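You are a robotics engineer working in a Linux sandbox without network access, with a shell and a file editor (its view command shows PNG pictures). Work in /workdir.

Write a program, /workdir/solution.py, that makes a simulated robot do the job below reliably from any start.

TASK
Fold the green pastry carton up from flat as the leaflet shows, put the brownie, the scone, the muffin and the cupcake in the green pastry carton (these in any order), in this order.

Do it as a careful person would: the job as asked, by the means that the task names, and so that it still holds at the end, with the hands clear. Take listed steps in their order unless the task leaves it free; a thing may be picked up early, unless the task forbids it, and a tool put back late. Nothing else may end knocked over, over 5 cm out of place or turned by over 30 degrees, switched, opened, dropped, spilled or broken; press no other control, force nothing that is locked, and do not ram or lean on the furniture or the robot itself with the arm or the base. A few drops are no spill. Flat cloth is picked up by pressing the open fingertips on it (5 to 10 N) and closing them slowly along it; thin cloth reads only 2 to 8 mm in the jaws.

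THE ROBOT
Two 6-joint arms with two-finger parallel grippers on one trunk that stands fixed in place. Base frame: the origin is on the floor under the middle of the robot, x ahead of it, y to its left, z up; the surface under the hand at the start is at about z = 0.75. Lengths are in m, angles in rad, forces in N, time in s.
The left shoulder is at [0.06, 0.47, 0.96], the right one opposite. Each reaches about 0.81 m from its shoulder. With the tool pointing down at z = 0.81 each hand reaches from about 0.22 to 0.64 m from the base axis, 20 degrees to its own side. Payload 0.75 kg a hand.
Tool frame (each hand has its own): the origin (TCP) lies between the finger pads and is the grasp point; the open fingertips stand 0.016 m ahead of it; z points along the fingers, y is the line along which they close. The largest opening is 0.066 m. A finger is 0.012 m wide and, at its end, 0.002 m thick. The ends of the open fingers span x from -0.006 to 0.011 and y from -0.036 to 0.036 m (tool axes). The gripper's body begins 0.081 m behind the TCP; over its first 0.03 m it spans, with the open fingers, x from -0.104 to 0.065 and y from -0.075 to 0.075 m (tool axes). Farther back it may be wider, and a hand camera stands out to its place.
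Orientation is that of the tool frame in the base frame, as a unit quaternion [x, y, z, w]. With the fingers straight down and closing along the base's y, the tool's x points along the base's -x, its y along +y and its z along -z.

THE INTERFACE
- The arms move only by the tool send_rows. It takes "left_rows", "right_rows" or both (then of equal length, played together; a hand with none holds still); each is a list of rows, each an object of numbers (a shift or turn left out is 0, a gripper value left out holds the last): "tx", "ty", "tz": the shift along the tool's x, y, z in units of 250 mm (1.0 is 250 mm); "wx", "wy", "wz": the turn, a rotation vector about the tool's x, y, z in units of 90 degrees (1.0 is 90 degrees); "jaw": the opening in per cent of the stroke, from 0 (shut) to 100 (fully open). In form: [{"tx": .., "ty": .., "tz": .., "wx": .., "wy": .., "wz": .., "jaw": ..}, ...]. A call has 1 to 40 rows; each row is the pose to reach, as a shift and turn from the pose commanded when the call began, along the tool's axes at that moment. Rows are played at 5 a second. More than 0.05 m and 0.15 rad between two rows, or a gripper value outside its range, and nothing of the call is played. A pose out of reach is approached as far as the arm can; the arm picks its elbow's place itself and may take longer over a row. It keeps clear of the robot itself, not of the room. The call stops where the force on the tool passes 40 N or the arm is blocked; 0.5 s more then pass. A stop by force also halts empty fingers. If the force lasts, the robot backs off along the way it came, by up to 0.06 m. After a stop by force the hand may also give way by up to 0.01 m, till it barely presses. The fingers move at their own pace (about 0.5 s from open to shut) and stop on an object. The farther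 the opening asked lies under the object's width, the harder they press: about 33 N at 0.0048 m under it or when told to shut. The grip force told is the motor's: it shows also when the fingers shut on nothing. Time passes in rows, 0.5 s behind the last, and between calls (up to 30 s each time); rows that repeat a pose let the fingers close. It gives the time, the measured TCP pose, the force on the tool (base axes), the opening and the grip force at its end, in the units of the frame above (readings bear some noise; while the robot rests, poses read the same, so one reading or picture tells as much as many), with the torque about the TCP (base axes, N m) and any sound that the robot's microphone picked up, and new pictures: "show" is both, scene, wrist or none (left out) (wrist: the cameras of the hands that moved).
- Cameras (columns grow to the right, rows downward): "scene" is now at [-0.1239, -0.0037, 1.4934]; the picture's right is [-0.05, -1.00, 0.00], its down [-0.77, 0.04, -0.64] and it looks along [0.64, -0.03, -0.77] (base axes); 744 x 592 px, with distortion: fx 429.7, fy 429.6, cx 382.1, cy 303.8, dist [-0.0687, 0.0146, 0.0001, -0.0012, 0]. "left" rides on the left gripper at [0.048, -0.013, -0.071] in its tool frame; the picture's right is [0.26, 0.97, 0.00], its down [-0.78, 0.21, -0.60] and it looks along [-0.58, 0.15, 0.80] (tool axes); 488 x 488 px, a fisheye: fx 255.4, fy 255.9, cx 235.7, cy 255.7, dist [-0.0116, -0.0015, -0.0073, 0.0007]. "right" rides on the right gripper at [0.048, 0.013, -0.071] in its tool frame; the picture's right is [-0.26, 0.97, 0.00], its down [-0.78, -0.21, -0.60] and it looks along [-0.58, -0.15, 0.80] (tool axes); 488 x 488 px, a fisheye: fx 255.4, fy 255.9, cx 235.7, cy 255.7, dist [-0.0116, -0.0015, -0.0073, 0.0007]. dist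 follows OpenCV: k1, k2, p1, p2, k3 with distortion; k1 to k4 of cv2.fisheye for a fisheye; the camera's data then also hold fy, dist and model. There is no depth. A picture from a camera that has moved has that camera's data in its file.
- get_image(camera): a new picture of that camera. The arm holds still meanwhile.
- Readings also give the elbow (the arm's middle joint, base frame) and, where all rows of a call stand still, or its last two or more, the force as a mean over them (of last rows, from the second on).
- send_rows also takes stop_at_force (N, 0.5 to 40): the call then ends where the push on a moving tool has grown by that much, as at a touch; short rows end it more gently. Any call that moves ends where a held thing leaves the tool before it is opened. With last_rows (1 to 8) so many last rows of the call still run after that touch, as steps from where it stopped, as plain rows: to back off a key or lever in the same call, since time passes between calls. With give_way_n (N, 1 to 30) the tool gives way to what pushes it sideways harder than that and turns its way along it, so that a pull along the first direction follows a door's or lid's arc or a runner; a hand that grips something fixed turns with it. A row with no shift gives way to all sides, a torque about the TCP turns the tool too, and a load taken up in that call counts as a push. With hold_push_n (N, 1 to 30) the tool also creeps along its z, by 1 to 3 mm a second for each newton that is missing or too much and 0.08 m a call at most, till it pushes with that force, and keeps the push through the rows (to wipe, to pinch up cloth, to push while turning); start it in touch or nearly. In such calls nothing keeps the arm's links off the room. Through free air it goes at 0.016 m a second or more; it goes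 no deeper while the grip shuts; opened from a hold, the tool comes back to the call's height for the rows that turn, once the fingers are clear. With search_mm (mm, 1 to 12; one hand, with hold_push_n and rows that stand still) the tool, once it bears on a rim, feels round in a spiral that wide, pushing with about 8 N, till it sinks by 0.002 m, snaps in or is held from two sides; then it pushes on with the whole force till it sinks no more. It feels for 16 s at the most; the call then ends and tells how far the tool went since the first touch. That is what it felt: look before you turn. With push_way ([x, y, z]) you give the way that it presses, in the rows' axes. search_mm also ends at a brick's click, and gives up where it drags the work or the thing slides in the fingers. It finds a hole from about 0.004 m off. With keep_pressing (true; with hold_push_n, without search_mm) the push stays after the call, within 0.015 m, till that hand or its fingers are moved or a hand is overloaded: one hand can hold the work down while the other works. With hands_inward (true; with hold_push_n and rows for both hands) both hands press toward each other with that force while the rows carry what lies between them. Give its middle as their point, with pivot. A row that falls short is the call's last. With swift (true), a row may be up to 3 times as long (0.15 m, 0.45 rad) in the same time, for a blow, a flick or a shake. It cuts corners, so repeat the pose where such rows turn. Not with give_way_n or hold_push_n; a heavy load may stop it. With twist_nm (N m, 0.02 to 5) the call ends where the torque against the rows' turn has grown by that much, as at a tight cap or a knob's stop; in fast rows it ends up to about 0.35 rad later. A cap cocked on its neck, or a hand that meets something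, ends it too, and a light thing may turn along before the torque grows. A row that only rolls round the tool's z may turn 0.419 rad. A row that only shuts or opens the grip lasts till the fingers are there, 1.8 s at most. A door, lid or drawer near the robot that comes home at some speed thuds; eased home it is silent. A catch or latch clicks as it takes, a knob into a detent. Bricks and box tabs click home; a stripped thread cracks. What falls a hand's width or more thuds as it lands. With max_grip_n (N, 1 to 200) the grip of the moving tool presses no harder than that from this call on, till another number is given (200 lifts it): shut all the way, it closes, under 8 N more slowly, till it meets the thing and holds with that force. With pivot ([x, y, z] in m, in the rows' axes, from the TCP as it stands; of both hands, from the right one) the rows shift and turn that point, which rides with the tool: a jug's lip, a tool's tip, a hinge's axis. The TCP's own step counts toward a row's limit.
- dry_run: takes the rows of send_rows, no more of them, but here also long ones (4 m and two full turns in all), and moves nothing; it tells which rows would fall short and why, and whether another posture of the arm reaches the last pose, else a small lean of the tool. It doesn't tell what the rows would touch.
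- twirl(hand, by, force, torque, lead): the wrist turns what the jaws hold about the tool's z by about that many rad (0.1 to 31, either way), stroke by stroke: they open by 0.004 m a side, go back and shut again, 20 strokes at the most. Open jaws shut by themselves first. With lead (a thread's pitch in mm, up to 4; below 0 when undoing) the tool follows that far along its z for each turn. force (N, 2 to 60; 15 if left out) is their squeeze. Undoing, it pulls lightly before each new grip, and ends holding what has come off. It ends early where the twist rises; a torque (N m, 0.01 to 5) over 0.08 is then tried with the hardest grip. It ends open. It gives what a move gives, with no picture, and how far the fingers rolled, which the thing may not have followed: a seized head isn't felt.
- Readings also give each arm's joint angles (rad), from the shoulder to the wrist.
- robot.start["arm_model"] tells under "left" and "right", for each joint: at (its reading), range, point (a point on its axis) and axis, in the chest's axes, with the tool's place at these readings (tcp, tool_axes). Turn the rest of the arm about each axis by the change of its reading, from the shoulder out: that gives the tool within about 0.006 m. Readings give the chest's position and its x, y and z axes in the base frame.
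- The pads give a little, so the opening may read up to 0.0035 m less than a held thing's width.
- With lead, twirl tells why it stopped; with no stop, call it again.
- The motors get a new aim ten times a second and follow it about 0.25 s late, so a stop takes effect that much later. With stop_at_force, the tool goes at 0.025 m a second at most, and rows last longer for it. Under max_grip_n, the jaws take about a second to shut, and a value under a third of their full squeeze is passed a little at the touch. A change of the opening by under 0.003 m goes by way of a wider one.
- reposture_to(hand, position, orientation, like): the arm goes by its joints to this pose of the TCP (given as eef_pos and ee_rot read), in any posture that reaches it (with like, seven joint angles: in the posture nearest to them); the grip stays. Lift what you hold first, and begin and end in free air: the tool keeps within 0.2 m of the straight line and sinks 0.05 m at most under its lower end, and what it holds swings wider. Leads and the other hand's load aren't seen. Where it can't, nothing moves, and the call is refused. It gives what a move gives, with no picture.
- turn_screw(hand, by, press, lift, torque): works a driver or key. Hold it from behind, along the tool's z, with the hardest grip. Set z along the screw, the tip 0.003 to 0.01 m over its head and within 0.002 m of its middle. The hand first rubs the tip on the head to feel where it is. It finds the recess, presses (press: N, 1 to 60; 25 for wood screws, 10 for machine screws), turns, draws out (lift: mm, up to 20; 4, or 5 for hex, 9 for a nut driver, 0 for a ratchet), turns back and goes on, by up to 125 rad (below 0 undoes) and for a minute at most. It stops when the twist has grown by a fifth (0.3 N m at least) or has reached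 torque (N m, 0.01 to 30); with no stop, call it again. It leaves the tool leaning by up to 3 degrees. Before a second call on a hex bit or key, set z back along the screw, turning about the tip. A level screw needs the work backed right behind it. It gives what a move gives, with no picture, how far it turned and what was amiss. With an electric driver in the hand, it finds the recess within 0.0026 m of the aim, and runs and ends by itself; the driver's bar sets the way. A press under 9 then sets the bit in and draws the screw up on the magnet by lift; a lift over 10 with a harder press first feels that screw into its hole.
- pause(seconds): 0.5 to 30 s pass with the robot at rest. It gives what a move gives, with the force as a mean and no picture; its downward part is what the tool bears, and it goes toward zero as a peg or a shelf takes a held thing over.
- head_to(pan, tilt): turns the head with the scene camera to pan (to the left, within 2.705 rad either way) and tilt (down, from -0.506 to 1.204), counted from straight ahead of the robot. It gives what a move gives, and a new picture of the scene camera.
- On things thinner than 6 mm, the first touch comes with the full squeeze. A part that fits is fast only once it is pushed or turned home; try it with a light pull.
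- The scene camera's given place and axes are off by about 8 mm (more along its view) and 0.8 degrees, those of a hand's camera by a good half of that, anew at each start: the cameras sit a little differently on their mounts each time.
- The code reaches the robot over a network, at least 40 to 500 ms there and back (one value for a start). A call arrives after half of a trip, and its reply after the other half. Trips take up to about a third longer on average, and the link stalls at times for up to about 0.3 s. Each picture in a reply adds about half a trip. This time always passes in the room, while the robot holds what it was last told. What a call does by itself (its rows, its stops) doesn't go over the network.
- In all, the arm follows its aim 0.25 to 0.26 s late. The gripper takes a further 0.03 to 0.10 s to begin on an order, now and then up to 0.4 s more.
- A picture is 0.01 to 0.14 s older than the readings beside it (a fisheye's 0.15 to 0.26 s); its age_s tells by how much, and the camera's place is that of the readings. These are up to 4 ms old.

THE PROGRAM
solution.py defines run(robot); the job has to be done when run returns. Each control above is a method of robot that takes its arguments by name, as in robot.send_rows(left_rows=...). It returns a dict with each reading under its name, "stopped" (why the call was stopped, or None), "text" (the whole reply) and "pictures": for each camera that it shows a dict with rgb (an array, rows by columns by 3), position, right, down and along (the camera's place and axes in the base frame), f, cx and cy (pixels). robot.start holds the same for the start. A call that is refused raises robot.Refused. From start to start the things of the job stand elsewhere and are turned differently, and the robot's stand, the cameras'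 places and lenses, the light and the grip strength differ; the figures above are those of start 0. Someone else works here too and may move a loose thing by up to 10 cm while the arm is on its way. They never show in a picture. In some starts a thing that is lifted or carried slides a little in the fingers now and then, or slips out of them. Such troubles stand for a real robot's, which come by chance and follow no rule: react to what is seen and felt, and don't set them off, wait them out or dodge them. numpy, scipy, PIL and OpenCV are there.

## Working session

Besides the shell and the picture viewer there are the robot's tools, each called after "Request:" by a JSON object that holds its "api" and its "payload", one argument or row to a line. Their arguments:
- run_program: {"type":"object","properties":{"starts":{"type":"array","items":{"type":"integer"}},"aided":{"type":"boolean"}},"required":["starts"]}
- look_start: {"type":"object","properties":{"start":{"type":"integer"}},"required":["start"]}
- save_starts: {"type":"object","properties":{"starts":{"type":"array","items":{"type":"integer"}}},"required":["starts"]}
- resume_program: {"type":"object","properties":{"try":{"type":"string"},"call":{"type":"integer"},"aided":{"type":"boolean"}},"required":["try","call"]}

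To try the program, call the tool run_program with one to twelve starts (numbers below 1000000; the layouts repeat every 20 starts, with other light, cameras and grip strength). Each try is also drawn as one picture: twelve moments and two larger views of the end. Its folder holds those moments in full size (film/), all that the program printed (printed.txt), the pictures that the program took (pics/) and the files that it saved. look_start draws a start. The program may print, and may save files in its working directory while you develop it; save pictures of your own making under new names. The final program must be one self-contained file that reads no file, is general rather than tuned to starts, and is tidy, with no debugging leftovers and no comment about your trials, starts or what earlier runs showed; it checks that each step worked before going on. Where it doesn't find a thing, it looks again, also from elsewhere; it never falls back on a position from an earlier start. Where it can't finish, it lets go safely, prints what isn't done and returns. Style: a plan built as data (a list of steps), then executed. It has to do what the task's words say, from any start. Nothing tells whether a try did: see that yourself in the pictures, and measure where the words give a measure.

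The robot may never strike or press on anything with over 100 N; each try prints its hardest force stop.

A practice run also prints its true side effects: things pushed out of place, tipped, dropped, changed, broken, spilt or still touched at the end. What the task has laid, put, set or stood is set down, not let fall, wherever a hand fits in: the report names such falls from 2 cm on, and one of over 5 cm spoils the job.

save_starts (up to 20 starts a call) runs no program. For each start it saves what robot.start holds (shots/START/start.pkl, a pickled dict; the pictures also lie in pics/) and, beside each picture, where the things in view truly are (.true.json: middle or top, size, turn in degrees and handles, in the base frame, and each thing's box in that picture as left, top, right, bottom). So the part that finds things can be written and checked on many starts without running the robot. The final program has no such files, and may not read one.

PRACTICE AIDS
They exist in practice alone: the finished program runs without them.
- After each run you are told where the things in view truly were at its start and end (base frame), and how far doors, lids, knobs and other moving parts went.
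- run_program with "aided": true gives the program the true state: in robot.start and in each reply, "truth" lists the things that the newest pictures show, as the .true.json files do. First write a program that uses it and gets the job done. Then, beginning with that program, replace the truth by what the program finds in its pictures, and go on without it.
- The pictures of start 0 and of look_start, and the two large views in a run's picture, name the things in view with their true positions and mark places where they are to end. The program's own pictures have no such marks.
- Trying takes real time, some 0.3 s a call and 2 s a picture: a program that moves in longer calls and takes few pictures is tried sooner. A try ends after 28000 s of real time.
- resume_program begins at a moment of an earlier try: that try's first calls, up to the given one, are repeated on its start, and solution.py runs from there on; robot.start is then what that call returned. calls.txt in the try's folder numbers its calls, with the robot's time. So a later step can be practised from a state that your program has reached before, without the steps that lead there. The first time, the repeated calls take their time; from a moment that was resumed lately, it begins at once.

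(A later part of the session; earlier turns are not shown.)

```bash
cd /workdir && cat geo.py kin.py lib1.py lib2.py
```

```text
import numpy as np, cv2
from scipy.spatial.transform import Rotation as Rot
def cam_R(c): return np.array([c['right'],c['down'],c['along']],float)
def project(c,P):
    P=np.atleast_2d(np.asarray(P,float)); q=(P-np.asarray(c['position']))@cam_R(c).T
    d=np.asarray(c['dist'])
    if c['model']=='fisheye':
        r=np.hypot(q[:,0],q[:,1])+1e-12; th=np.arctan2(r,q[:,2])
        td=th*(1+d[0]*th**2+d[1]*th**4+d[2]*th**6+d[3]*th**8)
        x,y=q[:,0]/r*td,q[:,1]/r*td
    else:
        a,b=q[:,0]/q[:,2],q[:,1]/q[:,2]; r2=a*a+b*b
        k=1+d[0]*r2+d[1]*r2**2+d[4]*r2**3
        x=a*k+2*d[2]*a*b+d[3]*(r2+2*a*a); y=b*k+d[2]*(r2+2*b*b)+2*d[3]*a*b
    return np.stack([c['f']*x+c['cx'],c['fy']*y+c['cy']],1)
def rays(c,uv):
    uv=np.atleast_2d(np.asarray(uv,float)); x=(uv[:,0]-c['cx'])/c['f']; y=(uv[:,1]-c['cy'])/c['fy']; d=np.asarray(c['dist'])
    if c['model']=='fisheye':
        td=np.hypot(x,y)+1e-12; th=td.copy()
        for _ in range(12): th=td/(1+d[0]*th**2+d[1]*th**4+d[2]*th**6+d[3]*th**8)
        q=np.stack([x/td*np.sin(th),y/td*np.sin(th),np.cos(th)],1)
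    else:
        a,b=x.copy(),y.copy()
        for _ in range(12):
            r2=a*a+b*b; k=1+d[0]*r2+d[1]*r2**2+d[4]*r2**3
            a,b=(x-2*d[2]*a*b-d[3]*(r2+2*a*a))/k,(y-d[2]*(r2+2*b*b)-2*d[3]*a*b)/k
        q=np.stack([a,b,np.ones_like(a)],1); q/=np.linalg.norm(q,axis=1)[:,None]
    return q@cam_R(c)
def on_plane(c,uv,z):
    r=rays(c,uv); p=np.asarray(c['position']); return p+r*((z-p[2])/r[:,2])[:,None]
def ortho(c,img,x0,x1,y0,y1,z=0.752,res=0.001):
    xs=np.arange(x1,x0,-res); ys=np.arange(y1,y0,-res)
    X,Y=np.meshgrid(xs,ys,indexing='ij')
    uv=project(c,np.stack([X.ravel(),Y.ravel(),np.full(X.size,z)],1)).astype(np.float32)
    return cv2.remap(img,uv[:,0].reshape(X.shape),uv[:,1].reshape(X.shape),cv2.INTER_CUBIC)
import math
def rotv(v): return Rot.from_rotvec(v).as_matrix()
def Rz(a): c,s=math.cos(a),math.sin(a); return np.array([[c,-s,0],[s,c,0],[0,0,1.]])
def Ry(a): c,s=math.cos(a),math.sin(a); return np.array([[c,0,s],[0,1.,0],[-s,0,c]])
def Rx(a): c,s=math.cos(a),math.sin(a); return np.array([[1.,0,0],[0,c,-s],[0,s,c]])
D=math.pi/180
DOWN=np.diag([-1.,1.,-1.])
R0=Ry(-math.pi/2)@DOWN
SIDE={'left':1,'right':-1}
UPPER=math.hypot(0.06,0.3); KINK=math.atan2(0.06,0.3); FORE=0.3; HAND=0.2
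def shoulder(h): return np.array([0.06,0.47*SIDE[h],0.96])
def joints(h,reading):
    m=-SIDE[h]; q=reading; return np.array([m*q[0],q[1],q[3],m*q[4],q[5],m*q[6]])
def fk(h,q,full=False):
    A=Rz(q[0]); B=A@Ry(q[1]); e=shoulder(h)+B@[0.06,0,0.3]
    C=B@Ry(q[2]-math.pi/2); w=e+C@[FORE,0,0]; E=C@Rx(q[3]); F=E@Ry(q[4]); G=F@Rx(q[5]); p=w+G@[HAND,0,0]
    if full:
        return p,G@R0,[shoulder(h),shoulder(h),e,w,w,w],[np.array([0,0,1.]),A[:,1],A[:,1],C[:,0],E[:,1],F[:,0]]
    return p,G@R0
def ik(h,p,R):
    w=p-HAND*R[:,2]-shoulder(h); r=math.hypot(w[0],w[1]); d=np.linalg.norm(w)
    if d>UPPER+FORE-1e-4: return None
    q1=math.atan2(w[1],w[0])
    q2=math.atan2(r,w[2])-math.acos((UPPER**2+d*d-FORE**2)/(2*UPPER*d))-KINK
    q3=math.pi-math.acos((UPPER**2+FORE**2-d*d)/(2*UPPER*FORE))+KINK
    M=(Rz(q1)@Ry(q2+q3-math.pi/2)).T@R@R0.T
    q5=math.acos(np.clip(M[0,0],-1,1)); q4=math.atan2(M[1,0],-M[2,0]); q6=math.atan2(M[0,1],M[0,2])
    return np.array([q1,q2,q3,q4,q5,q6])
import json, time, pickle
np.set_printoptions(suppress=True,linewidth=200)
DATA=[]
class Rig:
    def __init__(s,robot):
        s.jaw={'left':100.,'right':100.}; s.robot=robot; s.last=robot.start; s.cmd={}
        for h in ('left','right'): s.cmd[h]=s.pose(h)
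    def pose(s,h):
        return np.array(s.last[h+'_eef_pos'],float),Rot.from_quat(s.last[h+'_ee_rot']).as_matrix()
    def q(s,h): return joints(h,s.last[h+'_joint angles'])
    def row(s,h,p,R,jaw=None):
        q=ik(h,p,R)
        assert q is not None and q[2]>0.3 and q[4]<2.18 and q[1]<1.2 and abs(q[5])<3.03 and abs(q[3])<3.03,(h,p,q)
        p0,R0=s.cmd[h]; t=R0.T@(p-p0)/0.25; w=Rot.from_matrix(R0.T@R).as_rotvec()/(math.pi/2)
        r=dict(tx=t[0],ty=t[1],tz=t[2],wx=w[0],wy=w[1],wz=w[2])
        if jaw is not None:
            jaw=0. if jaw<4.9 else jaw
            if abs(jaw-s.jaw[h])>=4.9: s.jaw[h]=jaw
            r['jaw']=s.jaw[h]
        return {k:float(v) for k,v in r.items()}
    def line(s,a,b,step=0.04,turn=0.13,n=None):
        w=Rot.from_matrix(a[1].T@b[1]).as_rotvec()
        n=n or max(1,int(math.ceil(max(np.linalg.norm(b[0]-a[0])/step,np.linalg.norm(w)/turn))))
        return [(a[0]+(b[0]-a[0])*k/n,a[1]@rotv(w*k/n)) for k in range(1,n+1)]
    def play(s,paths,jaw={},**kw):
        for h in list(paths):
            out=[]; prev=s.cmd[h]
            for w in paths[h]:
                seg=s.line(prev,w[:2],0.045,0.14); out+=[x+tuple(w[2:]) for x in seg]; prev=w[:2]
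            paths[h]=out
        n=max(len(p) for p in paths.values())
        paths={h:p+[p[-1]]*(n-len(p)) for h,p in paths.items()}
        for i in range(0,n,40):
            k=dict(kw)
            if i+40<n: k.pop('show',None)
            rows={h+'_rows':[s.row(h,q[0],q[1],q[2] if len(q)>2 else jaw.get(h)) for q in p[i:i+40]] for h,p in paths.items()}
            s.last=s.robot.send_rows(**rows,**k); s.calls+=1
            extra=[l for l in s.last['text'].split('\n') if not (l.startswith(('left_','right_','time_s','chest','head','truth','stop')) or 'joints allow' in l)]
            if extra: print('  TEXT',[e[:300] for e in extra])
            if 'out of reach' in s.last['text'] and not s.last['stopped']: s.last['stopped']='reach'
            if s.last['stopped']:
                print('STOP',s.last['stopped'][:90])
                for h in paths: s.cmd[h]=s.pose(h); s.jaw[h]=-99
                break
            for h,p in paths.items():
                s.cmd[h]=p[i:i+40][-1][:2]
                DATA.append((h,ik(h,*s.cmd[h]),s.q(h),s.last[h+'_contact_force'],s.last[h+'_moment']))
        return s.last
    def go(s,h,p,R=None,jaw=None,step=0.04,turn=0.13,hold=0,**kw):
        R=s.cmd[h][1] if R is None else R
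        path=s.line(s.cmd[h],(np.array(p,float),R),step,turn)
        return s.play({h:path+[path[-1]]*hold},{h:jaw},**kw)
    def say(s,h,tag=''):
        p,R=s.pose(h); pc,Rc=s.cmd[h]
        print(f"{tag} t={s.last['time_s']:.1f} {h} pos {np.round(p,4)} err mm {np.round((p-pc)*1e3,1)} rot deg {np.round(Rot.from_matrix(R@Rc.T).as_rotvec()/D,1)} F {s.last[h+'_contact_force']} w {s.last[h+'_width']} g {s.last[h+'_gripper_force']}")
def things(r):
    t=r.get('truth') or []
    return {x['name'].replace('green pastry ',''):x for x in t}
TIP=np.array([-0.004,0.0,0.016])
KP=np.array([55,240,227,10.4,40,11.])
class Exp(Rig):
    BAND=np.array([5.5,9.5,7.5,2.5,2.,4.])*1e-3
    def __init__(s,robot,dq=None,psi=None):
        Rig.__init__(s,robot); s.calls=0; s.dq=dq or {h:np.zeros(6) for h in SIDE}
        s.bias={h:np.zeros(6) for h in SIDE}; s.aim={h:s.q(h) for h in SIDE}; s.dirs={h:np.zeros(6) for h in SIDE}
        s.frame()
    def frame(s):
        T=things(s.last); s.o=np.array(T['carton']['centre']); s.o[2]=0.75; s.psi=(T['carton']['yaw']+90)*D
    def world(s,p,R): return s.o+Rz(s.psi)@np.array(p,float),Rz(s.psi)@R
    def toq(s,h,p,R):
        P,Q=s.world(p,R); q=ik(h,P-Q@TIP,Q); assert q is not None,(h,p); return q-s.dq[h]
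    def ofq(s,h,q):
        P,Q=fk(h,q+s.dq[h]); return Rz(-s.psi)@(P+Q@TIP-s.o),Rz(-s.psi)@Q
    def tip(s,h): return s.ofq(h,s.q(h))
    def goal(s,h): return s.ofq(h,s.aim[h])
    def rows(s,h,path):
        out=[]; prev=s.aim[h]
        for w in path:
            q=s.toq(h,w[0],w[1]); d=q-prev; prev=q
            s.dirs[h]=np.clip(s.dirs[h]+d/0.002,-1,1)
            ff=np.zeros(6)
            if len(w)>3:
                _,_,o,a=fk(h,q+s.dq[h],True); F=Rz(s.psi)@np.array(w[3],float); x=s.o+Rz(s.psi)@w[4]
                ff=np.array([np.dot(np.cross(a[i],x-o[i]),F) for i in range(6)])/KP
            k=1-0.55*min(1,abs(w[3][2])/12) if len(w)>3 else 1
            out.append(fk(h,q+s.dirs[h]*s.BAND*[1,k,k,1,1,1]-s.bias[h]+ff)+tuple(w[2:3]))
        s.aim[h]=prev; return out
    def follow(s,paths,**kw):
        r=s.play({h:s.rows(h,p) for h,p in paths.items()},**kw)
        if r['stopped']:
            for h in paths: s.aim[h]=s.q(h); s.dirs[h]*=0
            if 'left the tool' not in r['stopped']: raise RuntimeError('stopped')
        return r
    def to(s,h,p,R=None,jaw=None,step=0.025,turn=0.1,hold=0,learn=False,**kw):
        a=s.goal(h); R=a[1] if R is None else R
        path=s.line(a,(np.array(p,float),R),step,turn)
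        r=s.follow({h:path+[path[-1]]*hold},jaw={h:jaw},**kw)
        if learn: s.learn(h)
        return r
    def learn(s,h): s.bias[h]=s.bias[h]+0.6*(s.q(h)-s.aim[h])
    def st(s,h,tag=''):
        p,R=s.tip(h); pg,Rg=s.goal(h); T=things(s.last)
        ang=' '.join(f"{''.join(w[0] for w in n.split()[1:])}={x['now']:.0f}" for n,x in sorted(T.items()) if 'now' in x)
        c=T['carton']; cc=Rz(-s.psi)@(np.array(c['centre'])-s.o)*1e3
        print(f"{tag:8s} {s.last['time_s']:.0f}s {h[0]} tip {np.round(p*1e3,1)} e {np.round((p-pg)*1e3,1)} r {np.round(Rot.from_matrix(R@Rg.T).as_rotvec()/D,1)} F {np.round(s.last[h+'_contact_force']).astype(int)} w {s.last[h+'_width']*1e3:.1f} g {s.last[h+'_gripper_force']:.0f} | c {np.round(cc).astype(int)} {c['yaw']+90-s.psi/D:.0f} t{c['tilt']} {ang}")
DQ12={'left':np.array([0.06,0,0.2,-0.07,-0.07,0.0])*D,'right':np.array([.38,-.74,.78,.66,-2.16,2.0])*D}
def mm(*a): return np.array(a,float)*1e-3
def pct(w): return float(np.clip(w/66*100,0,100))
import builtins
LOG=open('log.txt','w')
def print(*a): builtins.print(*a,file=LOG,flush=True)
KNOWN={}
def ang(g,n):
    KNOWN.update({k:x['now'] for k,x in things(g.last).items() if 'now' in x}); return KNOWN.get('carton '+n,0)
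UP=np.array([0,0,1.])
def unit(a): return np.array([math.cos(a*D),math.sin(a*D),0])
def base_for(az,prefer):
    """tool down, closing along azimuth az (deg, carton frame); of the two ways the one nearest to prefer"""
    y=az-90
    while y-prefer>90: y-=180
    while y-prefer<=-90: y+=180
    return Rz(y*D)@DOWN
def apose(A,az,w,roll,jw=None,N=0,share=0,prefer=-60):
    d=unit(az); Q=rotv(np.cross(d,UP)*roll*D)
    return np.array(A,float)*1e-3+Q@d*w/2000,Q@base_for(az,prefer),pct(w if jw is None else jw),[0,0,-N],(np.array(A,float)+Q@d*w*share)*1e-3
def reframe(g):
    T=things(g.last)
    if 'carton' not in T: print('NO CARTON'); return
    g.o=np.array(T['carton']['centre']); g.o[2]=0.75
    a=T['carton front wall']['pivot'] if 'carton front wall' in T else None
    ps=[]
    if 'carton left outer wall' in T and 'carton right outer wall' in T:
        d=np.array(T['carton left outer wall']['pivot'])-np.array(T['carton right outer wall']['pivot']); ps.append(math.atan2(d[1],d[0])-math.pi/2)
    ps.append((T['carton']['yaw']+90)*D); g.psi=np.mean(ps)
def brief(g,h,names):
    p,R=g.tip(h); T=things(g.last); c=Rz(-g.psi)@(np.array(T['carton']['centre'])-g.o)*1e3
    return f"[{'/'.join('%.0f'%T['carton '+n]['now'] if 'carton '+n in T else '?' for n in names)} w{g.last[h+'_width']*1e3:.1f} g{g.last[h+'_gripper_force']:.0f} F{','.join('%.0f'%x for x in g.last[h+'_contact_force'])} c{c[0]:.0f},{c[1]:.0f}]"

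def resumed(robot,psi=None):
    g=Exp(robot,DQ12); p,R=g.pose('left'); p=p+[0,0,0.02]
    g.last=robot.reposture_to(hand='left',position=list(map(float,p)),orientation=list(map(float,Rot.from_matrix(R).as_quat())),like=g.last['left_joint angles'])
    g.cmd['left']=(p,R); g.aim['left']=g.q('left'); g.calls=1; g.last['truth']=robot.start['truth']; reframe(g)
    g.to('left',mm(0,0,100),Rz(-90*D)@DOWN,jaw=100,learn=True); g.to('left',mm(0,0,80),learn=True,show='both'); reframe(g); return g
```

```bash
cd /workdir && cat lib3.py lib4.py e5.py
```

```text
def yawfor(az,prefer=-50):
    y=az-90
    while y-prefer>90: y-=180
    while y-prefer<=-90: y+=180
    return y-az
def jp(A,az,off,w,roll,jw=None,N=0,share=0):
    d=unit(az); Q=rotv(np.cross(d,UP)*roll*D); A=np.array(A,float)
    return A*1e-3+Q@d*w/2000,Q@Rz((az+off)*D)@DOWN,pct(w if jw is None else jw),[0,0,-N],(A+Q@d*w*share)*1e-3
def sind(a): return math.sin(a*D)
def cosd(a): return math.cos(a*D)
class Sec:
    def __init__(s,g,o,az,names,prefer=-50):
        s.g=g; s.h='left'; s.o=np.array([o[0],o[1],0.]); s.az=az; s.off=yawfor(az,prefer); s.d=unit(az); s.names=names; s.out=[]
    def A(s,a,z,rho,w,jw=None,N=0,share=0): return jp(s.o+s.d*a+UP*z,s.az,s.off,w,rho,jw,N,share)
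    def M(s,a,z,rho,w,jw=None,N=0): return s.A(a-w/2*cosd(rho),z-w/2*sind(rho),rho,w,jw,N,0.5)
    def B(s,a,z,rho,w,jw=None,N=0): return s.A(a-w*cosd(rho),z-w*sind(rho),rho,w,jw,N,1)
    def w(s): return s.g.last['left_width']*1e3
    def where(s):
        p,R=s.g.tip(s.h); p=p*1e3-s.o; rho=math.atan2(R[:,2]@s.d,-R[2,2])/D; w=s.w()
        return p@s.d-w/2*cosd(rho),p[2]-w/2*sind(rho),rho,w,p@np.cross(UP,s.d)
    def run(s,rows,tag=None,show='both',**kw):
        r=s.g.follow({s.h:rows},show=show if tag else 'none',**kw)
        if tag: s.note(tag)
        return r
    def note(s,tag):
        g=s.g; T=things(g.last); a,z,rho,w,t=s.where(); globals()['ang'](g,'')
        c=Rz(-g.psi)@(np.array(T['carton']['centre'])-g.o)*1e3 if 'carton' in T else [99,99,99]
        ang='/'.join('%.0f'%T['carton '+n]['now'] if 'carton '+n in T else '?' for n in s.names)
        dy=(T['carton']['yaw']+90-g.psi/D) if 'carton' in T else 99
        print(f"  {tag:6s} #{g.calls} [{ang}] A {a:.0f},{z:.0f} t{t:.0f} r{rho:.0f} w{w:.1f} g{g.last['left_gripper_force']:.0f} F{','.join('%.0f'%x for x in g.last['left_contact_force'])} c{c[0]:.0f},{c[1]:.0f},{c[2]:.0f} y{dy:.0f}")
    def over(s,way,safe):
        g=s.g; p,R=g.goal(s.h); P,Q,j=way[:3]; top=max(safe*1e-3,P[2])
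        if p[2]<top-0.002: g.to(s.h,[p[0],p[1],top])
        g.to(s.h,[P[0],P[1],top],Q,jaw=j,step=0.035,turn=0.13,learn=True,max_grip_n=200)
        if top>P[2]+0.001: g.to(s.h,P,Q,jaw=j,step=0.015,learn=True)
    def rise(s,z,tag='left',jaw=None):
        g=s.g; p,R=g.goal(s.h); g.to(s.h,[p[0],p[1],z*1e-3],jaw=jaw,step=0.015,show='both'); s.note(tag); reframe(g)
    def ratchet(s,gap,L,a0,F,N,rho,safe,low,back=12,chunk=9,spare=4.5):
        """A anchored gap behind the hinge, B on the flap's edge (radius L, elevation a0), roll to rho"""
        flat=a0<2; r0=-1.5 if flat else 2; h=0 if flat else L*sind(a0)-(gap+L*cosd(a0))*sind(r0)-0.7
        span=lambda r: gap*cosd(r)+math.sqrt(max(1,L*L-(h+gap*sind(r)+(2 if flat else 0))**2))-0.1*h
        z=lambda r: 0.5+2*sind(max(r,0)); share=0.5 if flat else 0
        w0=min(65.5,span(r0)+spare); s.over(s.A(-gap,low,r0,w0),safe)
        s.run([s.A(-gap,k,r0,w0) for k in np.linspace(low,1,max(2,int(low/8)+2))[1:]]+[s.A(-gap,0.5,r0,w0,None,N*k,share) for k in (0.3,0.7,1,1)])
        jw=span(r0)-7; w=span(r0)-1.5
        rows=[s.A(-gap,0.5,r0,w+2,jw,N,share)]*4
        if flat: rows+=[s.A(-gap,0.5,r0,w+1,jw,N,k) for k in (0.33,0.17)]+[s.A(-gap,0.5,r0+(7-r0)*(k/3)**1.5,w,jw,N) for k in range(4)]
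        s.run(rows,'pinch',max_grip_n=F); r=7 if flat else r0; held=s.w()>jw+2
        while held and r<rho:
            r1=min(rho,r+chunk); w=s.w(); dw=lambda k: w+span(k)-span(r)
            if dw(r1)-5<jw: jw=min(jw-3.5,dw(r1)-6)
            s.run([s.A(-gap,z(k),k,dw(k),jw,N) for k in np.linspace(r,r1,4)[1:]],'roll'); r=r1; held=s.w()>jw+1.5
        w=s.w(); r1=max(r-back,3) if held else max(r,3)
        if held and back:
            dw=lambda k: w+span(k)-span(r)
            s.run([s.A(-gap,z(k),k,dw(k),jw,N*0.7) for k in np.linspace(r,r1,4)[1:]]); w=s.w()
        w1=min(66,max(w+12,gap+L*0.9)); r2=max(3,r1-12)
        s.run([s.A(-gap,z(r1)+1,r1,w,jw,0)]+[s.A(-gap,z(r1)+2+3*k,r1+(r2-r1)*k,w+4+(w1-w-4)*k) for k in (0,0.5,1,1)],max_grip_n=200)
        s.rise(safe); return held
    def clamp(s,L,a0,safe,depth=16,z0=2.5):
        """fingers either side of a raised flap, close while rising"""
        e=np.array([L*cosd(a0),L*sind(a0)]); z0=max(z0,e[1]-depth); b=e[0]+5; w0=min(66,b+3-0.6*(z0-2.5)/math.tan(a0*D))
        s.over(s.B(b,e[1]+8,0,w0),safe); s.run([s.B(b,k,0,w0) for k in np.linspace(e[1]+4,z0,4)]+[s.B(b,z0,0,w0)],'down')
        d=e[1]-z0; rows=[]; prev=w0
        for th in a0+(84-a0)*np.array([0,0.1,0.22,0.36,0.52,0.72,1]):
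            e=np.array([L*cosd(th),L*sind(th)]); w=max(0,d/math.tan(th*D)-0.1*d+1.5/sind(th))
            jw=max(0,min(prev-3.5,w-4)); prev=jw
            rows.append(s.B(e[0]-0.1*d,e[1]-d+(th-a0)/15,0,w,jw))
        z=L-d+4; s.run(rows+[s.M(1,z,0,2,0)]*2,'k',max_grip_n=200)
        while s.w()>2.5 and z<L+2: z+=4; s.run([s.M(1,z,0,2,0)]*3,'k+')
        return L-d+1
    def turn(s,r,rho0,rho1,N0,N1,tag='turn'):
        n=int(abs(rho1-rho0)/6)+2
        s.run([s.M(-r*sind(k-6),r*cosd(k-6)+0.7,k,2,0,N) for k,N in zip(np.linspace(rho0,rho1,n),np.linspace(N0,N1,n))],tag)
    def press(s,r,rho0,theta,N,rest,safe):
        def at(th,rho,w,N,up=0): return s.B((r+up)*cosd(th)+0.75*sind(th),(r+up)*sind(th)+1.5,rho,w,None,N)
        t0=92+rho0; ks=np.linspace(0,1,7)
        way=[(t0+(theta-t0)*k,rho0+(10-rho0)*k,4+21*k,N*(1-0.35*k)) for k in ks]
        s.run([at(*x) for x in way[:4]],'pd1'); s.run([at(*x) for x in way[4:]+way[-1:]],'pd2')
        s.run([at(theta+(rest-8-theta)*k,10*(1-k),25+10*k,N*0.65*max(0,1-2*k)) for k in ks[1:]],'back')
        s.rise(safe)
def sweep(g,su,sv,names,N=18):
    s=Sec(g,(0,0),90,names); at=lambda n,v: np.array([su*(61-n),sv*(98.5+v)]); a=at(43,47); A=(*a,0.5)
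    key=np.array([(-18,36),(-9,35),(0,34),(11,26),(22,18),(26,10),(29,2),(27,-7),(24,-15)],float)
    ds=[at(*k)-a for k in key]; az=np.unwrap([math.atan2(d[1],d[0]) for d in ds])/D; ws=[float(np.hypot(*d)) for d in ds]; off=yawfor(az[4])
    pose=lambda i,z=0.5,n=N: jp((*a,z),az[i],off,ws[i],math.asin(3.5/ws[i])/D,None,n)
    s.over(pose(0,52,0),60); s.run([pose(0,z,0) for z in (40,28,16,6,1)]+[pose(0,0.5,N*k) for k in (0.5,1,1)],'land')
    def path(idx):
        rows=[]
        for i,j in zip(idx[:-1],idx[1:]):
            n=int(abs(az[j]-az[i])/5)+1
            for k in np.arange(1,n+1)/n:
                w=ws[i]+(ws[j]-ws[i])*k; rows.append(jp(A,az[i]+(az[j]-az[i])*k,off,w,math.asin(3.5/w)/D,None,N))
        return rows
    s.run(path([0,1,2,3,4]),'e1'); s.run(path([4,5,6,7,8]),'e2'); s.run(path([8,7,6,5,4,3])+[pose(3,3,0)]); s.rise(62)
def fold_by_clamp(s,L,a0,theta,safe,N=14):
    r=s.clamp(L,a0,safe)
    if s.w()<4: s.turn(r,0,18,0,3,None); s.turn(r,24,43,5,N); s.press(r,43,theta,N,0.6*(theta-12),safe)
    else: s.run([s.M(5,L,0,36)]*3); s.rise(safe)
def drag(g,x,y,psi=0,N=12,tol=0.008):
    for k in range(4):
        dp=Rz(-g.psi)@(np.array([x,y,0.75])-g.o)*1e3; da=psi-g.psi/D
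        if np.linalg.norm(dp)<tol*1e3 and abs(da)<3: return
        s=Sec(g,(0,0),90,[]); off=yawfor(90)
        def at(p,a,z,N): return jp(p-unit(90+a)*30+UP*z,90+a,off,60,0,None,N,0.5)
        need=abs(da)/0.3; pts=[np.zeros(3),dp]
        if np.linalg.norm(dp)<need:
            e=unit(90)*min(15,need/4); pts=[np.zeros(3)]+[e,-e]*int(math.ceil(need/60))+[dp]
        L=np.cumsum([0]+[np.linalg.norm(b-a) for a,b in zip(pts[:-1],pts[1:])]); rows=[]
        for t in np.linspace(0,L[-1],int(L[-1]/5)+2)[1:]:
            p=np.array([np.interp(t,L,[q[i] for q in pts]) for i in range(3)]); rows.append(at(p,da*t/L[-1],1,N))
        s.over(at(pts[0],0,8,0),60); s.run([at(pts[0],0,4,0),at(pts[0],0,1,N/2),at(pts[0],0,1,N)]+rows+[rows[-1]]*2+[at(dp,da,1,N/2),at(dp,da,3,0)]); print('drag',dp.round(),round(da)); s.rise(70)
def long_wall(g,su):
    nm='back' if su>0 else 'front'; az=0 if su>0 else 180; names=[nm+' wall',f'left {nm} ear']
    for k in range(3):
        print('ear',nm); s=Sec(g,(su*77,98.5),90,names)
        if s.ratchet(5,57,0,5,16,42,60,7,chunk=18): break
    for k in range(3):
        e=ang(g,names[1]); hh=28*sind(e); print('ear edge',nm); s=Sec(g,(su*61,98.5+28*cosd(e)),az,names)
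        s.ratchet(21,math.hypot(38.5,hh),math.atan2(hh,38.5)/D+ang(g,names[0]),6,20,42,60,25,chunk=20)
        if ang(g,names[0])>17: break
    for k in range(3):
        print('clamp',nm); fold_by_clamp(Sec(g,(su*61,0),az,names),42.2,ang(g,names[0]),150,60)
        if ang(g,names[0])>74: break
def inner_wall(g,sv):
    n=endnames(sv); az=90*sv
    for k in range(3):
        print('inner'); s=Sec(g,(0,sv*147.6),az,n)
        if s.ratchet(20,40.7,0,5,18,38,60,7,chunk=16): break
    for k in range(2):
        print('inner clamp'); fold_by_clamp(Sec(g,(0,sv*146.5),az,n),42,ang(g,n[1])+ang(g,n[2]),172,62,N=10)
        if ang(g,n[1])+ang(g,n[2])>82: break
def outer_wall(g,sv):
    n=endnames(sv); az=90*sv
    for k in range(3):
        a=ang(g,n[0]); print('outer'); s=Sec(g,(0,sv*100.8),az,n)
        s.ratchet(12 if a<10 else 19,46.5,a+4.5,7,18,42,68,60,chunk=14,spare=8)
        if ang(g,n[0])>42: break
def ears(g):
    for su,sv in ((-1,1),(1,1),(-1,-1),(1,-1)):
        nm='back' if su>0 else 'front'; print('sweep',su,sv)
        sweep(g,su,sv,[f"{'left' if sv>0 else 'right'} {nm} ear",nm+' wall'])
def endnames(sv):
    e='left' if sv>0 else 'right'
    return [e+' outer wall',e+' wall top',e+' inner wall',e+' front ear',e+' back ear','front wall','back wall']
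def reach(gap,L,theta,rho):
    """jaw opening at which finger B touches a flap at angle theta, finger A standing gap behind its hinge"""
    x,z=gap+L*cosd(theta),L*sind(theta); h=z*cosd(rho)-x*sind(rho)
    w=x*cosd(rho)+z*sind(rho)-0.105*max(h,0)
    if theta>90+rho-6: w=max(w,(gap*sind(theta)+0.75)/sind(theta-rho))
    return w
def lever(s,gap,L,a0,theta,rho,N,safe,low,F=6,spare=5,chunk=14,grip=200,end=None,extra=0):
    flat=a0<3; r0=-1.5 if flat else 3; share=0.5 if flat else 0; end=rho if end is None else end
    z=lambda r: 0.5+2*sind(max(r,0))
    w0=min(65.5,gap+L*cosd(a0)+spare)
    s.over(s.A(-gap,low,r0,w0),safe)
    s.run([s.A(-gap,k,r0,w0) for k in np.linspace(low,1,max(2,int(low/8)+2))[1:]]+[s.A(-gap,z(r0),r0,w0,None,N*k,share) for k in (0.3,0.7,1,1)])
    r,th=r0,a0; held=True; w=w0; jw=w0
    if a0<40:
        w=reach(gap,L,a0,r0); h=L*sind(a0)*cosd(r0)-(gap+L*cosd(a0))*sind(r0) if not flat else 1
        def angle(r): return r+math.asin(min(1,(h+gap*sind(r))/L))/D
        span=lambda r: reach(gap,L,angle(r),r)
        jw=w-7; w-=1.5; rows=[s.A(-gap,0.5,r0,w+2,jw,N,share)]*4
        if flat: rows+=[s.A(-gap,0.5,r0,w+1,jw,N,k) for k in (0.33,0.17)]+[s.A(-gap,0.5,r0+(7-r0)*(k/3)**1.5,w,jw,N) for k in range(4)]
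        s.run(rows,'pinch',max_grip_n=F); r=7 if flat else r0; held=s.w()>jw+2 or not flat
        while held and r<rho and (flat or angle(r)-r<38):
            r1=min(rho,r+chunk); w=s.w(); dw=lambda k: w+span(k)-span(r)
            if dw(r1)-5<jw: jw=min(jw-3.5,dw(r1)-6)
            s.run([s.A(-gap,z(k),k,dw(k),jw,N) for k in np.linspace(r,r1,4)[1:]],'roll'); r=r1; held=s.w()>jw+1.5 or not flat
        th=angle(r); w=s.w()
    if theta:
        n=max(4,int((theta-th)/7)); rows=[]; rs=r
        for k in np.arange(1,n+1)/n:
            t=th+(theta-th)*k; r=min(rs+(end-rs)*min(1,k*1.5),max(rs,t-42)); w=min(w,reach(gap,L,t,r)-extra*0.6*k**2); jw=min(jw,w-1-extra*0.4*k**2); rows.append(s.A(-gap,z(r),r,w,jw,N))
        s.run(rows[:n//2],'close',max_grip_n=grip); s.run(rows[n//2:]+[rows[-1]]*2,'closed'); th=theta; w=s.w()
    elif held:
        r1=r-12; s.run([s.A(-gap,z(k),k,w+span(k)-span(r),jw,N) for k in np.linspace(r,r1,4)[1:]]); r=r1; w=s.w()
    rest=0.6*(th-12)*0.7
    need=gap+L*cosd(rest)+5; r1=max(4,min(r,20,math.acos(min(1,need/66))/D)); w1=min(66,max(need/cosd(r1),w+12)); n=max(3,int((r-r1)/6)+1,int((w1-w)/7)); rows=[]
    for k in np.arange(1,n+1)/n:
        rr=r+(r1-r)*k; rows.append(s.A(-gap,z(rr),rr,w+(w1-w)*min(1,k*1.3),None,N*(1-0.3*k)))
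    s.run(rows+[rows[-1],s.A(-gap,z(r1),r1,w1,None,N*0.3),s.A(-gap,z(r1)+3,r1,w1)],'open',max_grip_n=200)
    s.rise(safe); return held
def hook(s,alpha,beta,r=36,P=8,drag=8,rho=-15,safe=85):
    K=lambda a: 46.8*np.array([cosd(a+1),sind(a+1)])+[0,0.75]
    def tip(a,phi): return K(a)+r*np.array([-cosd(phi),-sind(phi)])+0.75*np.array([-sind(phi),cosd(phi)])
    def opening(A,a,rho,spare):
        d=np.array([cosd(rho),sind(rho)]); n=np.array([-d[1],d[0]]); k=K(a)+[1.5,0]-A; w=k@d-0.105*max(0,k@n)
        if a>84+rho: w=max(w,(A[1]*cosd(a)-A[0]*sind(a)+0.75)/sind(a-rho))
        return min(66,w+spare)
    phi0=alpha+beta-180; a1=alpha+8; A0=tip(alpha,phi0); rows=[]
    s.over(s.A(A0[0]+2,A0[1]+8,rho,58),safe)
    for k in np.linspace(0,1,7):
        A=tip(alpha+8*k,phi0*(1-k)-3*k); rows.append(s.A(A[0]-drag*0.5*k,A[1],rho,58,None,1.5*k))
    s.run(rows,'down'); rows=[]; sh=drag*0.5
    for k,(a,phi) in enumerate(((a1+4,2),(70,9),(75,17),(80,27))):
        A=tip(max(a,a1),phi); rows+=[s.A(A[0]-sh-drag*0.5*(k+1)/4,A[1],rho,opening(A,a,rho,8),None,P)]*2
    s.run(rows,'lever'); rows=[]; sh=drag
    for a,phi,rr,sp,N in ((83,37,rho,2,P),(85,48,rho,0,P*0.8),(87,60,rho*0.8,-1,P*0.6),(89,72,rho*0.5,-2,P*0.4),(90,82,rho*0.2,-2,P*0.3),(90,90,0,-3,P*0.3)):
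        A=tip(a,phi); A[1]=max(A[1],12); w=opening(A,a,rr,0); rows+=[s.A(A[0]-sh,A[1],rr,w+max(sp,0),max(0,w+sp),N)]*2
    s.run(rows[:6],'sq1'); s.run(rows[6:]+[s.M(-2.3-sh,12,0,6,0,2)]*3,'sq2')
def ear(g,su,sv,names,N=18,anchor=(11,-40),key=((-20,14),(-10,21),(2,22),(14,18),(22,8),(25,-4),(22,-15),(17,-22),(13,-26)),rho=10):
    s=Sec(g,(0,0),90,names); at=lambda n,v: np.array([su*(61-n),sv*(98.5+v)]); a=at(*anchor)
    ds=[at(*k)-a for k in key]; az=np.unwrap([math.atan2(d[1],d[0]) for d in ds])/D; ws=[float(np.hypot(*d))/cosd(rho) for d in ds]; off=yawfor((az[0]+az[-1])/2)
    def pose(x,z=0.5,n=N):
        i=np.arange(len(key)); w=np.interp(x,i,ws); return jp((*a,z),np.interp(x,i,az),off,w,rho,None,n)
    s.over(pose(0,50,0),58); s.run([pose(0,z,0) for z in (40,28,16,6,1)]+[pose(0,0.5,N*k) for k in (0.5,1,1)],'land'); m=len(key)-1
    s.run([pose(x) for x in np.arange(0.5,4.1,0.5)],'e1'); s.run([pose(x) for x in np.arange(4.5,m+0.1,0.5)]+[pose(m)],'e2',max_grip_n=8)
    s.run([pose(x) for x in np.arange(m-1,3.1,-1)]+[pose(3.3),pose(3.3,0.5,N*0.3),pose(3.3,3,0)],'back'); s.rise(58)

def beta(g,n): return ang(g,n[1])+ang(g,n[2])
def one_end(g,sv,first=0):
    n=endnames(sv); az=90*sv; inner=lambda: Sec(g,(0,sv*147.6),az,n); outer=lambda: Sec(g,(0,sv*100.8),az,n)
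    if first<=0:
        for k in range(3):
            print('inner 1')
            b=beta(g,n); lever(inner(),21,40.7,b,0,38,18,58,7+42*sind(b),F=5,chunk=16)
            if beta(g,n)>18: break
    if first<=1:
        for su,i in ((1,4),(-1,3)):
            for k in range(2):
                print('ear',su); ear(g,su,sv,n)
                if ang(g,n[i])>70: break
    if first<=2:
        for k in range(3):
            b=beta(g,n); gap=min(32,61-42*cosd(b)); print('inner 2',round(gap)); lever(inner(),gap,42,b,152,33,20,58,45,F=5,spare=6,extra=4)
            if beta(g,n)>73: break
        else: return
    if first<=3:
        for k in range(3):
            print('outer 1')
            lever(outer(),7,47.3,ang(g,n[0]),0,38,20,80,60,F=7,spare=11)
            if ang(g,n[0])>12: break
        for k in range(3):
            a=ang(g,n[0]); gap=min(30,61-47.3*cosd(a)); print('outer 2',round(gap)); lever(outer(),gap,47.3,a,100+(gap-15)*0.6,35,20,80,60,F=7)
            if ang(g,n[0])>52: break
    if ang(g,n[0])<45: return
    print('hook'); s=outer(); hook(s,ang(g,n[0]),beta(g,n),r=33,drag=0); return s
def run(robot):
    g=resumed(robot); s=one_end(g,1)
    if s:
        a,z,rho,w,t=s.where(); s.run([s.M(a+w/2,z-k,0,w,0,N) for k,N in ((1,5),(2,10),(3,15),(4,20),(4,20))],'press')
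        s.run([s.M(a+w/2,z,0,w,0),s.M(a+w/2,z,0,16),s.M(a+w/2,z,0,16)],'let'); s.rise(80)
    print('calls',g.calls)
```

```bash
cd /workdir && cat sim.py loc.py s1.py; cat b.sh l.sh p.py
```

```text
"""my own rough stand-in for the robot's left arm and the carton (design aid only)"""
import mujoco, numpy as np, math, cv2, copy
from scipy.spatial.transform import Rotation as Rot
from scipy.spatial import ConvexHull
exec(open('/workdir/kin.py').read())
KPS=[55,240,227,10.4,40,11.]; FR=[0.3,2.2,1.7,0.03,0.08,0.04]
def f(*a): return ' '.join('%.6g'%x for x in np.ravel(a))
MESH={}
def prism(name,pts,t=0.75):
    MESH[name]=np.array([(x,y,z) for x,y in pts for z in (-t,t)])*1e-3
    return f'<geom type="mesh" mesh="{name}" class="card"/>'
def rect(name,x0,x1,y0,y1,t=0.75):
    return f'<geom type="box" size="{f(np.array([abs(x1-x0)/2,abs(y1-y0)/2,t])*1e-3)}" pos="{f(np.array([(x0+x1)/2,(y0+y1)/2,0])*1e-3)}" class="card"/>'
def build(P):
    def hinge(n,ax,k): return f'<joint name="{n}" axis="{f(ax)}" stiffness="{k*1e-3/D}" damping="{k*1e-3/D*0.02}" armature="2e-6" frictionloss="{k*1e-3*P["hf"]}" range="-60 {P["lim"]}"/>'
    c=rect('f',-60.2,60.2,-94.1,94.1)
    for sv in (1,-1):
        for a,b in ((-60.2,-45.2),(-19.5,19.5),(45.2,60.2)): c+=rect('f',a,b,sv*94.1,sv*98.2)
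        c+=rect('f',-60.2,60.2,sv*98.2,sv*100)
    for su,nm in ((1,'back'),(-1,'front')):
        c+=f'<body name="{nm} wall" pos="{su*0.061} 0 0">'+hinge(nm+' wall',(0,-su,0),P['kw'])+rect('w',su*0.8,su*42.2,-97.7,97.7)
        for sv,e in ((1,'left'),(-1,'right')):
            pts=[(su*h,sv*l) for l,h in [(0.8,2.2),(53,2.2),(57,7),(57,24.5),(33.5,38),(0.8,41)]]
            c+=f'<body name="{e} {nm} ear" pos="0 {sv*0.0985} 0">'+hinge(f'{e} {nm} ear',(sv,0,0),P['ke'])+prism(e+nm,pts)+'</body>'
        c+='</body>'
    for sv,e in ((1,'left'),(-1,'right')):
        c+=f'<body name="{e} outer wall" pos="0 {sv*0.1008} 0">'+hinge(e+' outer wall',(sv,0,0),P['ko'])+rect('o',-61.7,61.7,sv*0.5,sv*42.2)
        c+=f'<body name="{e} wall top" pos="0 {sv*0.0422} 0">'+hinge(e+' wall top',(sv,0,0),P['kt'])+rect('t',-59,59,0,sv*4.6)
        c+=f'<body name="{e} inner wall" pos="0 {sv*0.0046} 0">'+hinge(e+' inner wall',(sv,0,0),P['ki'])+rect('i',-56,56,0,sv*40.7)+rect('a',22,42,sv*40.7,sv*42.9)+rect('b',-22,-42,sv*40.7,sv*42.9)+'</body></body></body>'
    fing=''
    for s in (1,-1):
        v=[]
        for h in (0,72):
            for x in (-1,1):
                v+=[(-4+x*(5+0.31*h),s*h*0.105,16-h),(-4+x*(5+0.2*h),s*(2+h*0.42),16-h)]
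        MESH[f'fin{s}']=np.array(v)*1e-3
        fing+=f'<body name="fin{s}" gravcomp="1"><inertial pos="0 0 -0.03" mass="0.06" diaginertia="3e-5 3e-5 1e-5"/><joint name="fin{s}" type="slide" axis="0 {s} 0" range="0 0.033" damping="60" armature="0.3"/><geom type="mesh" mesh="fin{s}" class="hand" priority="1" friction="{P["mu"]} 0.003 0.0001" solref="{P["soft"]} 1"/></body>'
    q0=Rot.from_matrix(R0).as_quat()
    J=lambda i,ax: f'<joint name="q{i}" axis="{ax}" damping="{KPS[i]*0.12}" frictionloss="{FR[i]}" armature="{KPS[i]*0.001}" solimpfriction="0.999 0.9999 0.001" solreffriction="0.004 1"/>'
    I=lambda m,p: f'<inertial pos="{p}" mass="{m}" diaginertia="{m*0.003} {m*0.003} {m*0.003}"/>'
    xml=f'''<mujoco><option timestep="0.001" integrator="implicitfast" cone="elliptic" impratio="10" noslip_iterations="3"/><compiler angle="degree"/>
<default><geom solref="0.002 1" solimp="0.99 0.999 0.001"/><default class="card"><geom density="270" friction="{P['mc']} 0.001 0.0001" contype="1" conaffinity="1"/></default><default class="hand"><geom contype="0" conaffinity="1" mass="0.001"/></default></default>
<asset>{''.join(f'<mesh name="{n}" vertex="{f(v)}"/>' for n,v in MESH.items())}</asset>
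<worldbody><geom name="table" type="plane" size="2 2 1" pos="0 0 0.75" friction="{P['mt']} 0.001 0.0001"/>
<body name="carton" pos="0.36 0.14 0.75075"><freejoint/>{c}</body>
<body pos="0.06 0.47 0.96" gravcomp="1">{J(0,"0 0 1")}{I(0.5,"0 0 0")}<body gravcomp="1">{J(1,"0 1 0")}{I(0.8,"0 0 0.2")}<body pos="0.06 0 0.3" euler="0 -90 0" gravcomp="1">{J(2,"0 1 0")}{I(0.4,"0.1 0 0")}
<body pos="0.3 0 0" gravcomp="1">{J(3,"1 0 0")}{I(0.3,"-0.05 0 0")}<body gravcomp="1">{J(4,"0 1 0")}{I(0.1,"0.04 0 0")}<body gravcomp="1">{J(5,"1 0 0")}{I(0.3,"0.08 0 0")}
<body name="tool" pos="0.2 0 0" quat="{f(q0[3],*q0[:3])}" gravcomp="1"><geom type="box" size="0.025 0.075 0.012" pos="0 0 -0.093" class="hand"/><geom type="box" size="0.016 0.018 0.015" pos="0.049 -0.013 -0.07" class="hand"/><geom type="box" size="0.025 0.022 0.025" pos="-0.079 0 -0.104" class="hand"/>{fing}</body>
</body></body></body></body></body></body></worldbody>
<contact>{''.join(f'<exclude body1="{e} outer wall" body2="{e} inner wall"/>' for e in ('left','right') if P['ghost'])}</contact>
<equality><joint joint1="fin1" joint2="fin-1" solref="0.002 1" solimp="0.999 0.9999 0.001"/></equality>
<actuator>{''.join(f'<position joint="q{i}" kp="{KPS[i]}"/>' for i in range(6))}<position joint="fin1" kp="27000" forcerange="-42 42"/></actuator></mujoco>'''
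    return mujoco.MjModel.from_xml_string(xml)
PAR=dict(kw=4.5,ke=0.9,ko=2.8,kt=2.7,ki=1.0,hf=1.5,lim=178,mu=0.62,mc=0.3,mt=0.3,soft=0.004,ghost=0)
HINGES=['back wall','front wall']+[f'{e} {n}' for e in ('left','right') for n in ('back ear','front ear','outer wall','wall top','inner wall')]
class Fake:
    class Refused(Exception): pass
    def __init__(s,sets={},pose=(0.36,0.14,0),dq=None,**P):
        s.m=build({**PAR,**P}); s.d=mujoco.MjData(s.m); m,d=s.m,s.d; s.dq=np.zeros(6) if dq is None else np.array(dq)
        s.hq=np.array([m.joint(n).qposadr[0] for n in HINGES]); s.aq=np.array([m.joint(f'q{i}').qposadr[0] for i in range(6)]); s.fq=[m.joint(f'fin{k}').qposadr[0] for k in (1,-1)]
        d.qpos[:2]=pose[:2]; d.qpos[3:7]=[math.cos(pose[2]*D/2),0,0,math.sin(pose[2]*D/2)]
        for n,a in sets.items(): d.qpos[m.joint(n).qposadr[0]]=a*D; m.qpos_spring[m.joint(n).qposadr[0]]=a*D
        s.cap=m.qpos_spring[s.hq].copy()
        s.cmd=(np.array([0.36,0.14,0.88]),Rz(-90*D)@DOWN); s.qc=ik('left',*s.cmd); d.qpos[s.aq]=s.qc+s.dq; d.ctrl[:6]=s.qc+s.dq; d.qpos[s.fq]=0.033; s.jaw=0.033; d.ctrl[6]=0.033; s.gmax=21.; s.frames=[]; s.film=0
        s.advance(s.qc,0.3); s.start=s.read()
    def advance(s,q,T):
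        m,d=s.m,s.d; n=max(1,int(round(T/0.01))); q0=s.qc
        for k in range(1,n+1):
            d.ctrl[:6]=q0+(q-q0)*k/n+s.dq; d.ctrl[6]+=np.clip(s.jaw-d.ctrl[6],-0.00066,0.00066); m.actuator_forcerange[6]=[-2*s.gmax,42]
            mujoco.mj_step(m,d,10); th=d.qpos[s.hq]; r=m.qpos_spring[s.hq]
            s.cap=np.maximum(s.cap,0.6*(th-12*D)); m.qpos_spring[s.hq]=np.minimum(np.maximum(r,np.minimum(s.cap,th-8*D)),np.maximum(th+6*D,0))
        s.qc=q
    def force(s):
        F=np.zeros(3); c6=np.zeros(6); t=s.m.body('tool').id
        for i,c in enumerate(s.d.contact):
            b=s.m.geom_bodyid[c.geom]
            if (b>=t).any():
                mujoco.mj_contactForce(s.m,s.d,i,c6); F+=c.frame.reshape(3,3).T@c6[:3]*(1 if b[1]>=t else -1)
        return F
    def contacts(s):
        out={}; c6=np.zeros(6); nm=lambda b: s.m.body(b).name.replace('left ','l').replace('right ','r').replace(' wall','').replace(' ','')
        for i,c in enumerate(s.d.contact):
            mujoco.mj_contactForce(s.m,s.d,i,c6); k='|'.join(sorted(nm(b) for b in s.m.geom_bodyid[c.geom])); out[k]=out.get(k,0)+c6[0]
        return ' '.join(f'{k}={v:.1f}' for k,v in out.items() if v>0.3 and 'world' not in k.replace('fin1|world','').replace('fin-1|world',''))
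    def read(s,stopped=None):
        d,m=s.d,s.m; q=d.qpos[s.aq]-s.dq; p,R=fk('left',q); b=d.body('carton'); M=b.xmat.reshape(3,3)
        T=[dict(name='green pastry carton',centre=list(b.xpos),yaw=math.atan2(M[1,0],M[0,0])/D-90,tilt=round(math.acos(min(1,M[2,2]))/D))]
        T+=[dict(name='green pastry carton '+n,now=d.qpos[a]/D,pivot=list(d.body(n).xpos)) for n,a in zip(HINGES,s.hq)]
        return {'time_s':d.time,'left_eef_pos':list(p),'left_ee_rot':list(Rot.from_matrix(R).as_quat()),'left_contact_force':list(s.force()),'left_moment':[0,0,0],'left_width':round(float(d.qpos[s.fq].sum()),4),'left_gripper_force':max(0,-d.actuator_force[6]/2),
          'left_joint angles':[-q[0],q[1],0,q[2],-q[3],q[4],-q[5]],'right_eef_pos':[0.33,-0.35,1.05],'right_ee_rot':[0,1,0,0],'right_joint angles':[0,0,0,1.5,0,1.5,0],'truth':T,'stopped':stopped,'text':'time_s','pictures':{}}
    def send_rows(s,left_rows=None,right_rows=None,show=None,max_grip_n=None,**kw):
        if max_grip_n: s.gmax=min(21.,max_grip_n)
        p0,Q0=s.cmd; stop=None
        for r in left_rows or []:
            p=p0+Q0@np.array([r['tx'],r['ty'],r['tz']])*0.25; R=Q0@rotv(np.array([r['wx'],r['wy'],r['wz']])*math.pi/2); s.cmd=(p,R)
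            if 'jaw' in r: s.jaw=r['jaw']/100*0.033-(0.002 if r['jaw']==0 else 0)
            s.advance(ik('left',p,R),0.2)
            if s.film: s.snap()
            if np.linalg.norm(s.force())>40: stop='force'; s.qc=s.d.qpos[s.aq]-s.dq; s.cmd=fk('left',s.qc); break
        s.advance(s.qc,0.5); return s.read(stop)
    def shapes(s):
        m,d=s.m,s.d; out=[]
        for i in range(1,m.ngeom):
            if m.geom_type[i]==7: k=m.geom_dataid[i]; v=m.mesh_vert[m.mesh_vertadr[k]:][:m.mesh_vertnum[k]]
            else: v=np.array([(x,y,z) for x in (-1,1) for y in (-1,1) for z in (-1,1)])*m.geom_size[i]
            out.append((m.body(m.geom_bodyid[i]).name,v@d.geom_xmat[i].reshape(3,3).T+d.geom_xpos[i]))
        return out
    def snap(s,tag=''): s.frames.append((tag,s.shapes()))
def sheet(frames,centre,views='side',cols=6,px=2.0,size=(130,110),out='/workdir/v/a.png'):
    """outline drawings: side = along u, end = along v, top"""
    tiles=[]; AX={'side':((0,-1,0),(0,0,-1)),'end':((1,0,0),(0,0,-1)),'top':((0,-1,0),(-1,0,0))}
    for view in views.split(','):
        A=np.array(AX[view],float); W,H=int(size[0]*px),int(size[1]*px)
        for tag,sh in frames:
            im=np.full((H,W,3),255,np.uint8)
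            for n,v in sh:
                if view=='top' and n=='tool': continue
                if view=='top' and 'fin' in n: v=v[np.argsort(v[:,2])[:4]]
                col=(0,0,220) if 'fin' in n or n=='tool' else (200,80,0) if 'ear' in n else (190,190,190) if n in('back wall','front wall') and view!='end' else (0,130,0)
                uv=(v-centre)@A.T*1e3*px+[W/2,H/2 if view=='top' else H-16]
                cv2.polylines(im,[cv2.convexHull((uv*16).astype(np.int32))],True,col,1,cv2.LINE_AA,4)
            cv2.putText(im,tag,(3,12),0,0.4,(0,0,0),1,cv2.LINE_AA); im[:,-1]=im[-1]=120; tiles.append(im)
    while len(tiles)%cols: tiles.append(tiles[0]*0+255)
    cv2.imwrite(out,np.vstack([np.hstack(tiles[i:i+cols]) for i in range(0,len(tiles),cols)]))
import sys,os,builtins
sys.path.insert(0,'/workdir'); os.chdir('/workdir/v')
from sim import Fake,sheet
for n in ('geo','kin','lib1','lib2','lib3','lib4'):
    if os.path.exists(f'/workdir/{n}.py'): exec(open(f'/workdir/{n}.py').read())
QUIET=[False]
def print(*a):
    if not QUIET[0]: builtins.print(*a)
_note=Sec.note
def note(s,tag):
    _note(s,tag); r=s.g.robot; r.snap(tag)
    if not QUIET[0] and r.contacts(): builtins.print('           ',r.contacts())
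Sec.note=note
def start(sets={},**kw):
    r=Fake(sets,**kw); g=Exp(r); return r,g
exec(open('/workdir/loc.py').read())
S={'back wall':81,'front wall':81,'left back ear':3}
r,g=start(S); c=r.d.body('left outer wall').xpos.copy()
try: one_end(g,1)
finally: sheet([f for f in r.frames if f[0] not in('e1','e2','land','back','left','pinch')],c+[0,0.01,0],cols=7,px=1.7)
cd /workdir && cat geo.py kin.py lib1.py lib2.py lib3.py lib4.py $1 > solution.py && python3 -c "import ast;ast.parse(open('solution.py').read())"
d=$(ls -d /workdir/runs/* | tail -1); echo $d; cat $d/log.txt; tail -5 $d/printed.txt | cut -c1-300
import sys,glob,re,subprocess
# p.py cols scale cam tags... : pictures of log lines with the given call numbers
d=sorted(glob.glob('/workdir/runs/*'))[-1]
calls=[int(x) for x in re.findall(r'#(\d+)',open(d+'/log.txt').read())]
out=[]
for cam in sys.argv[3].split(','):
    fs=sorted(glob.glob(d+f'/pics/*_{cam.split("@")[0]}.png')); fs=[f for f in fs if not f.split('/')[-1].startswith('000')]
    import os
    off=int(os.environ.get('OFF',1))
    for c in sys.argv[4:]: out.append(fs[calls.index(int(c))+off]+('@'+cam.split('@')[1].replace(':',',') if '@' in cam else ''))
subprocess.run(['python3','/workdir/mont.py',sys.argv[1],sys.argv[2]]+out)
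```

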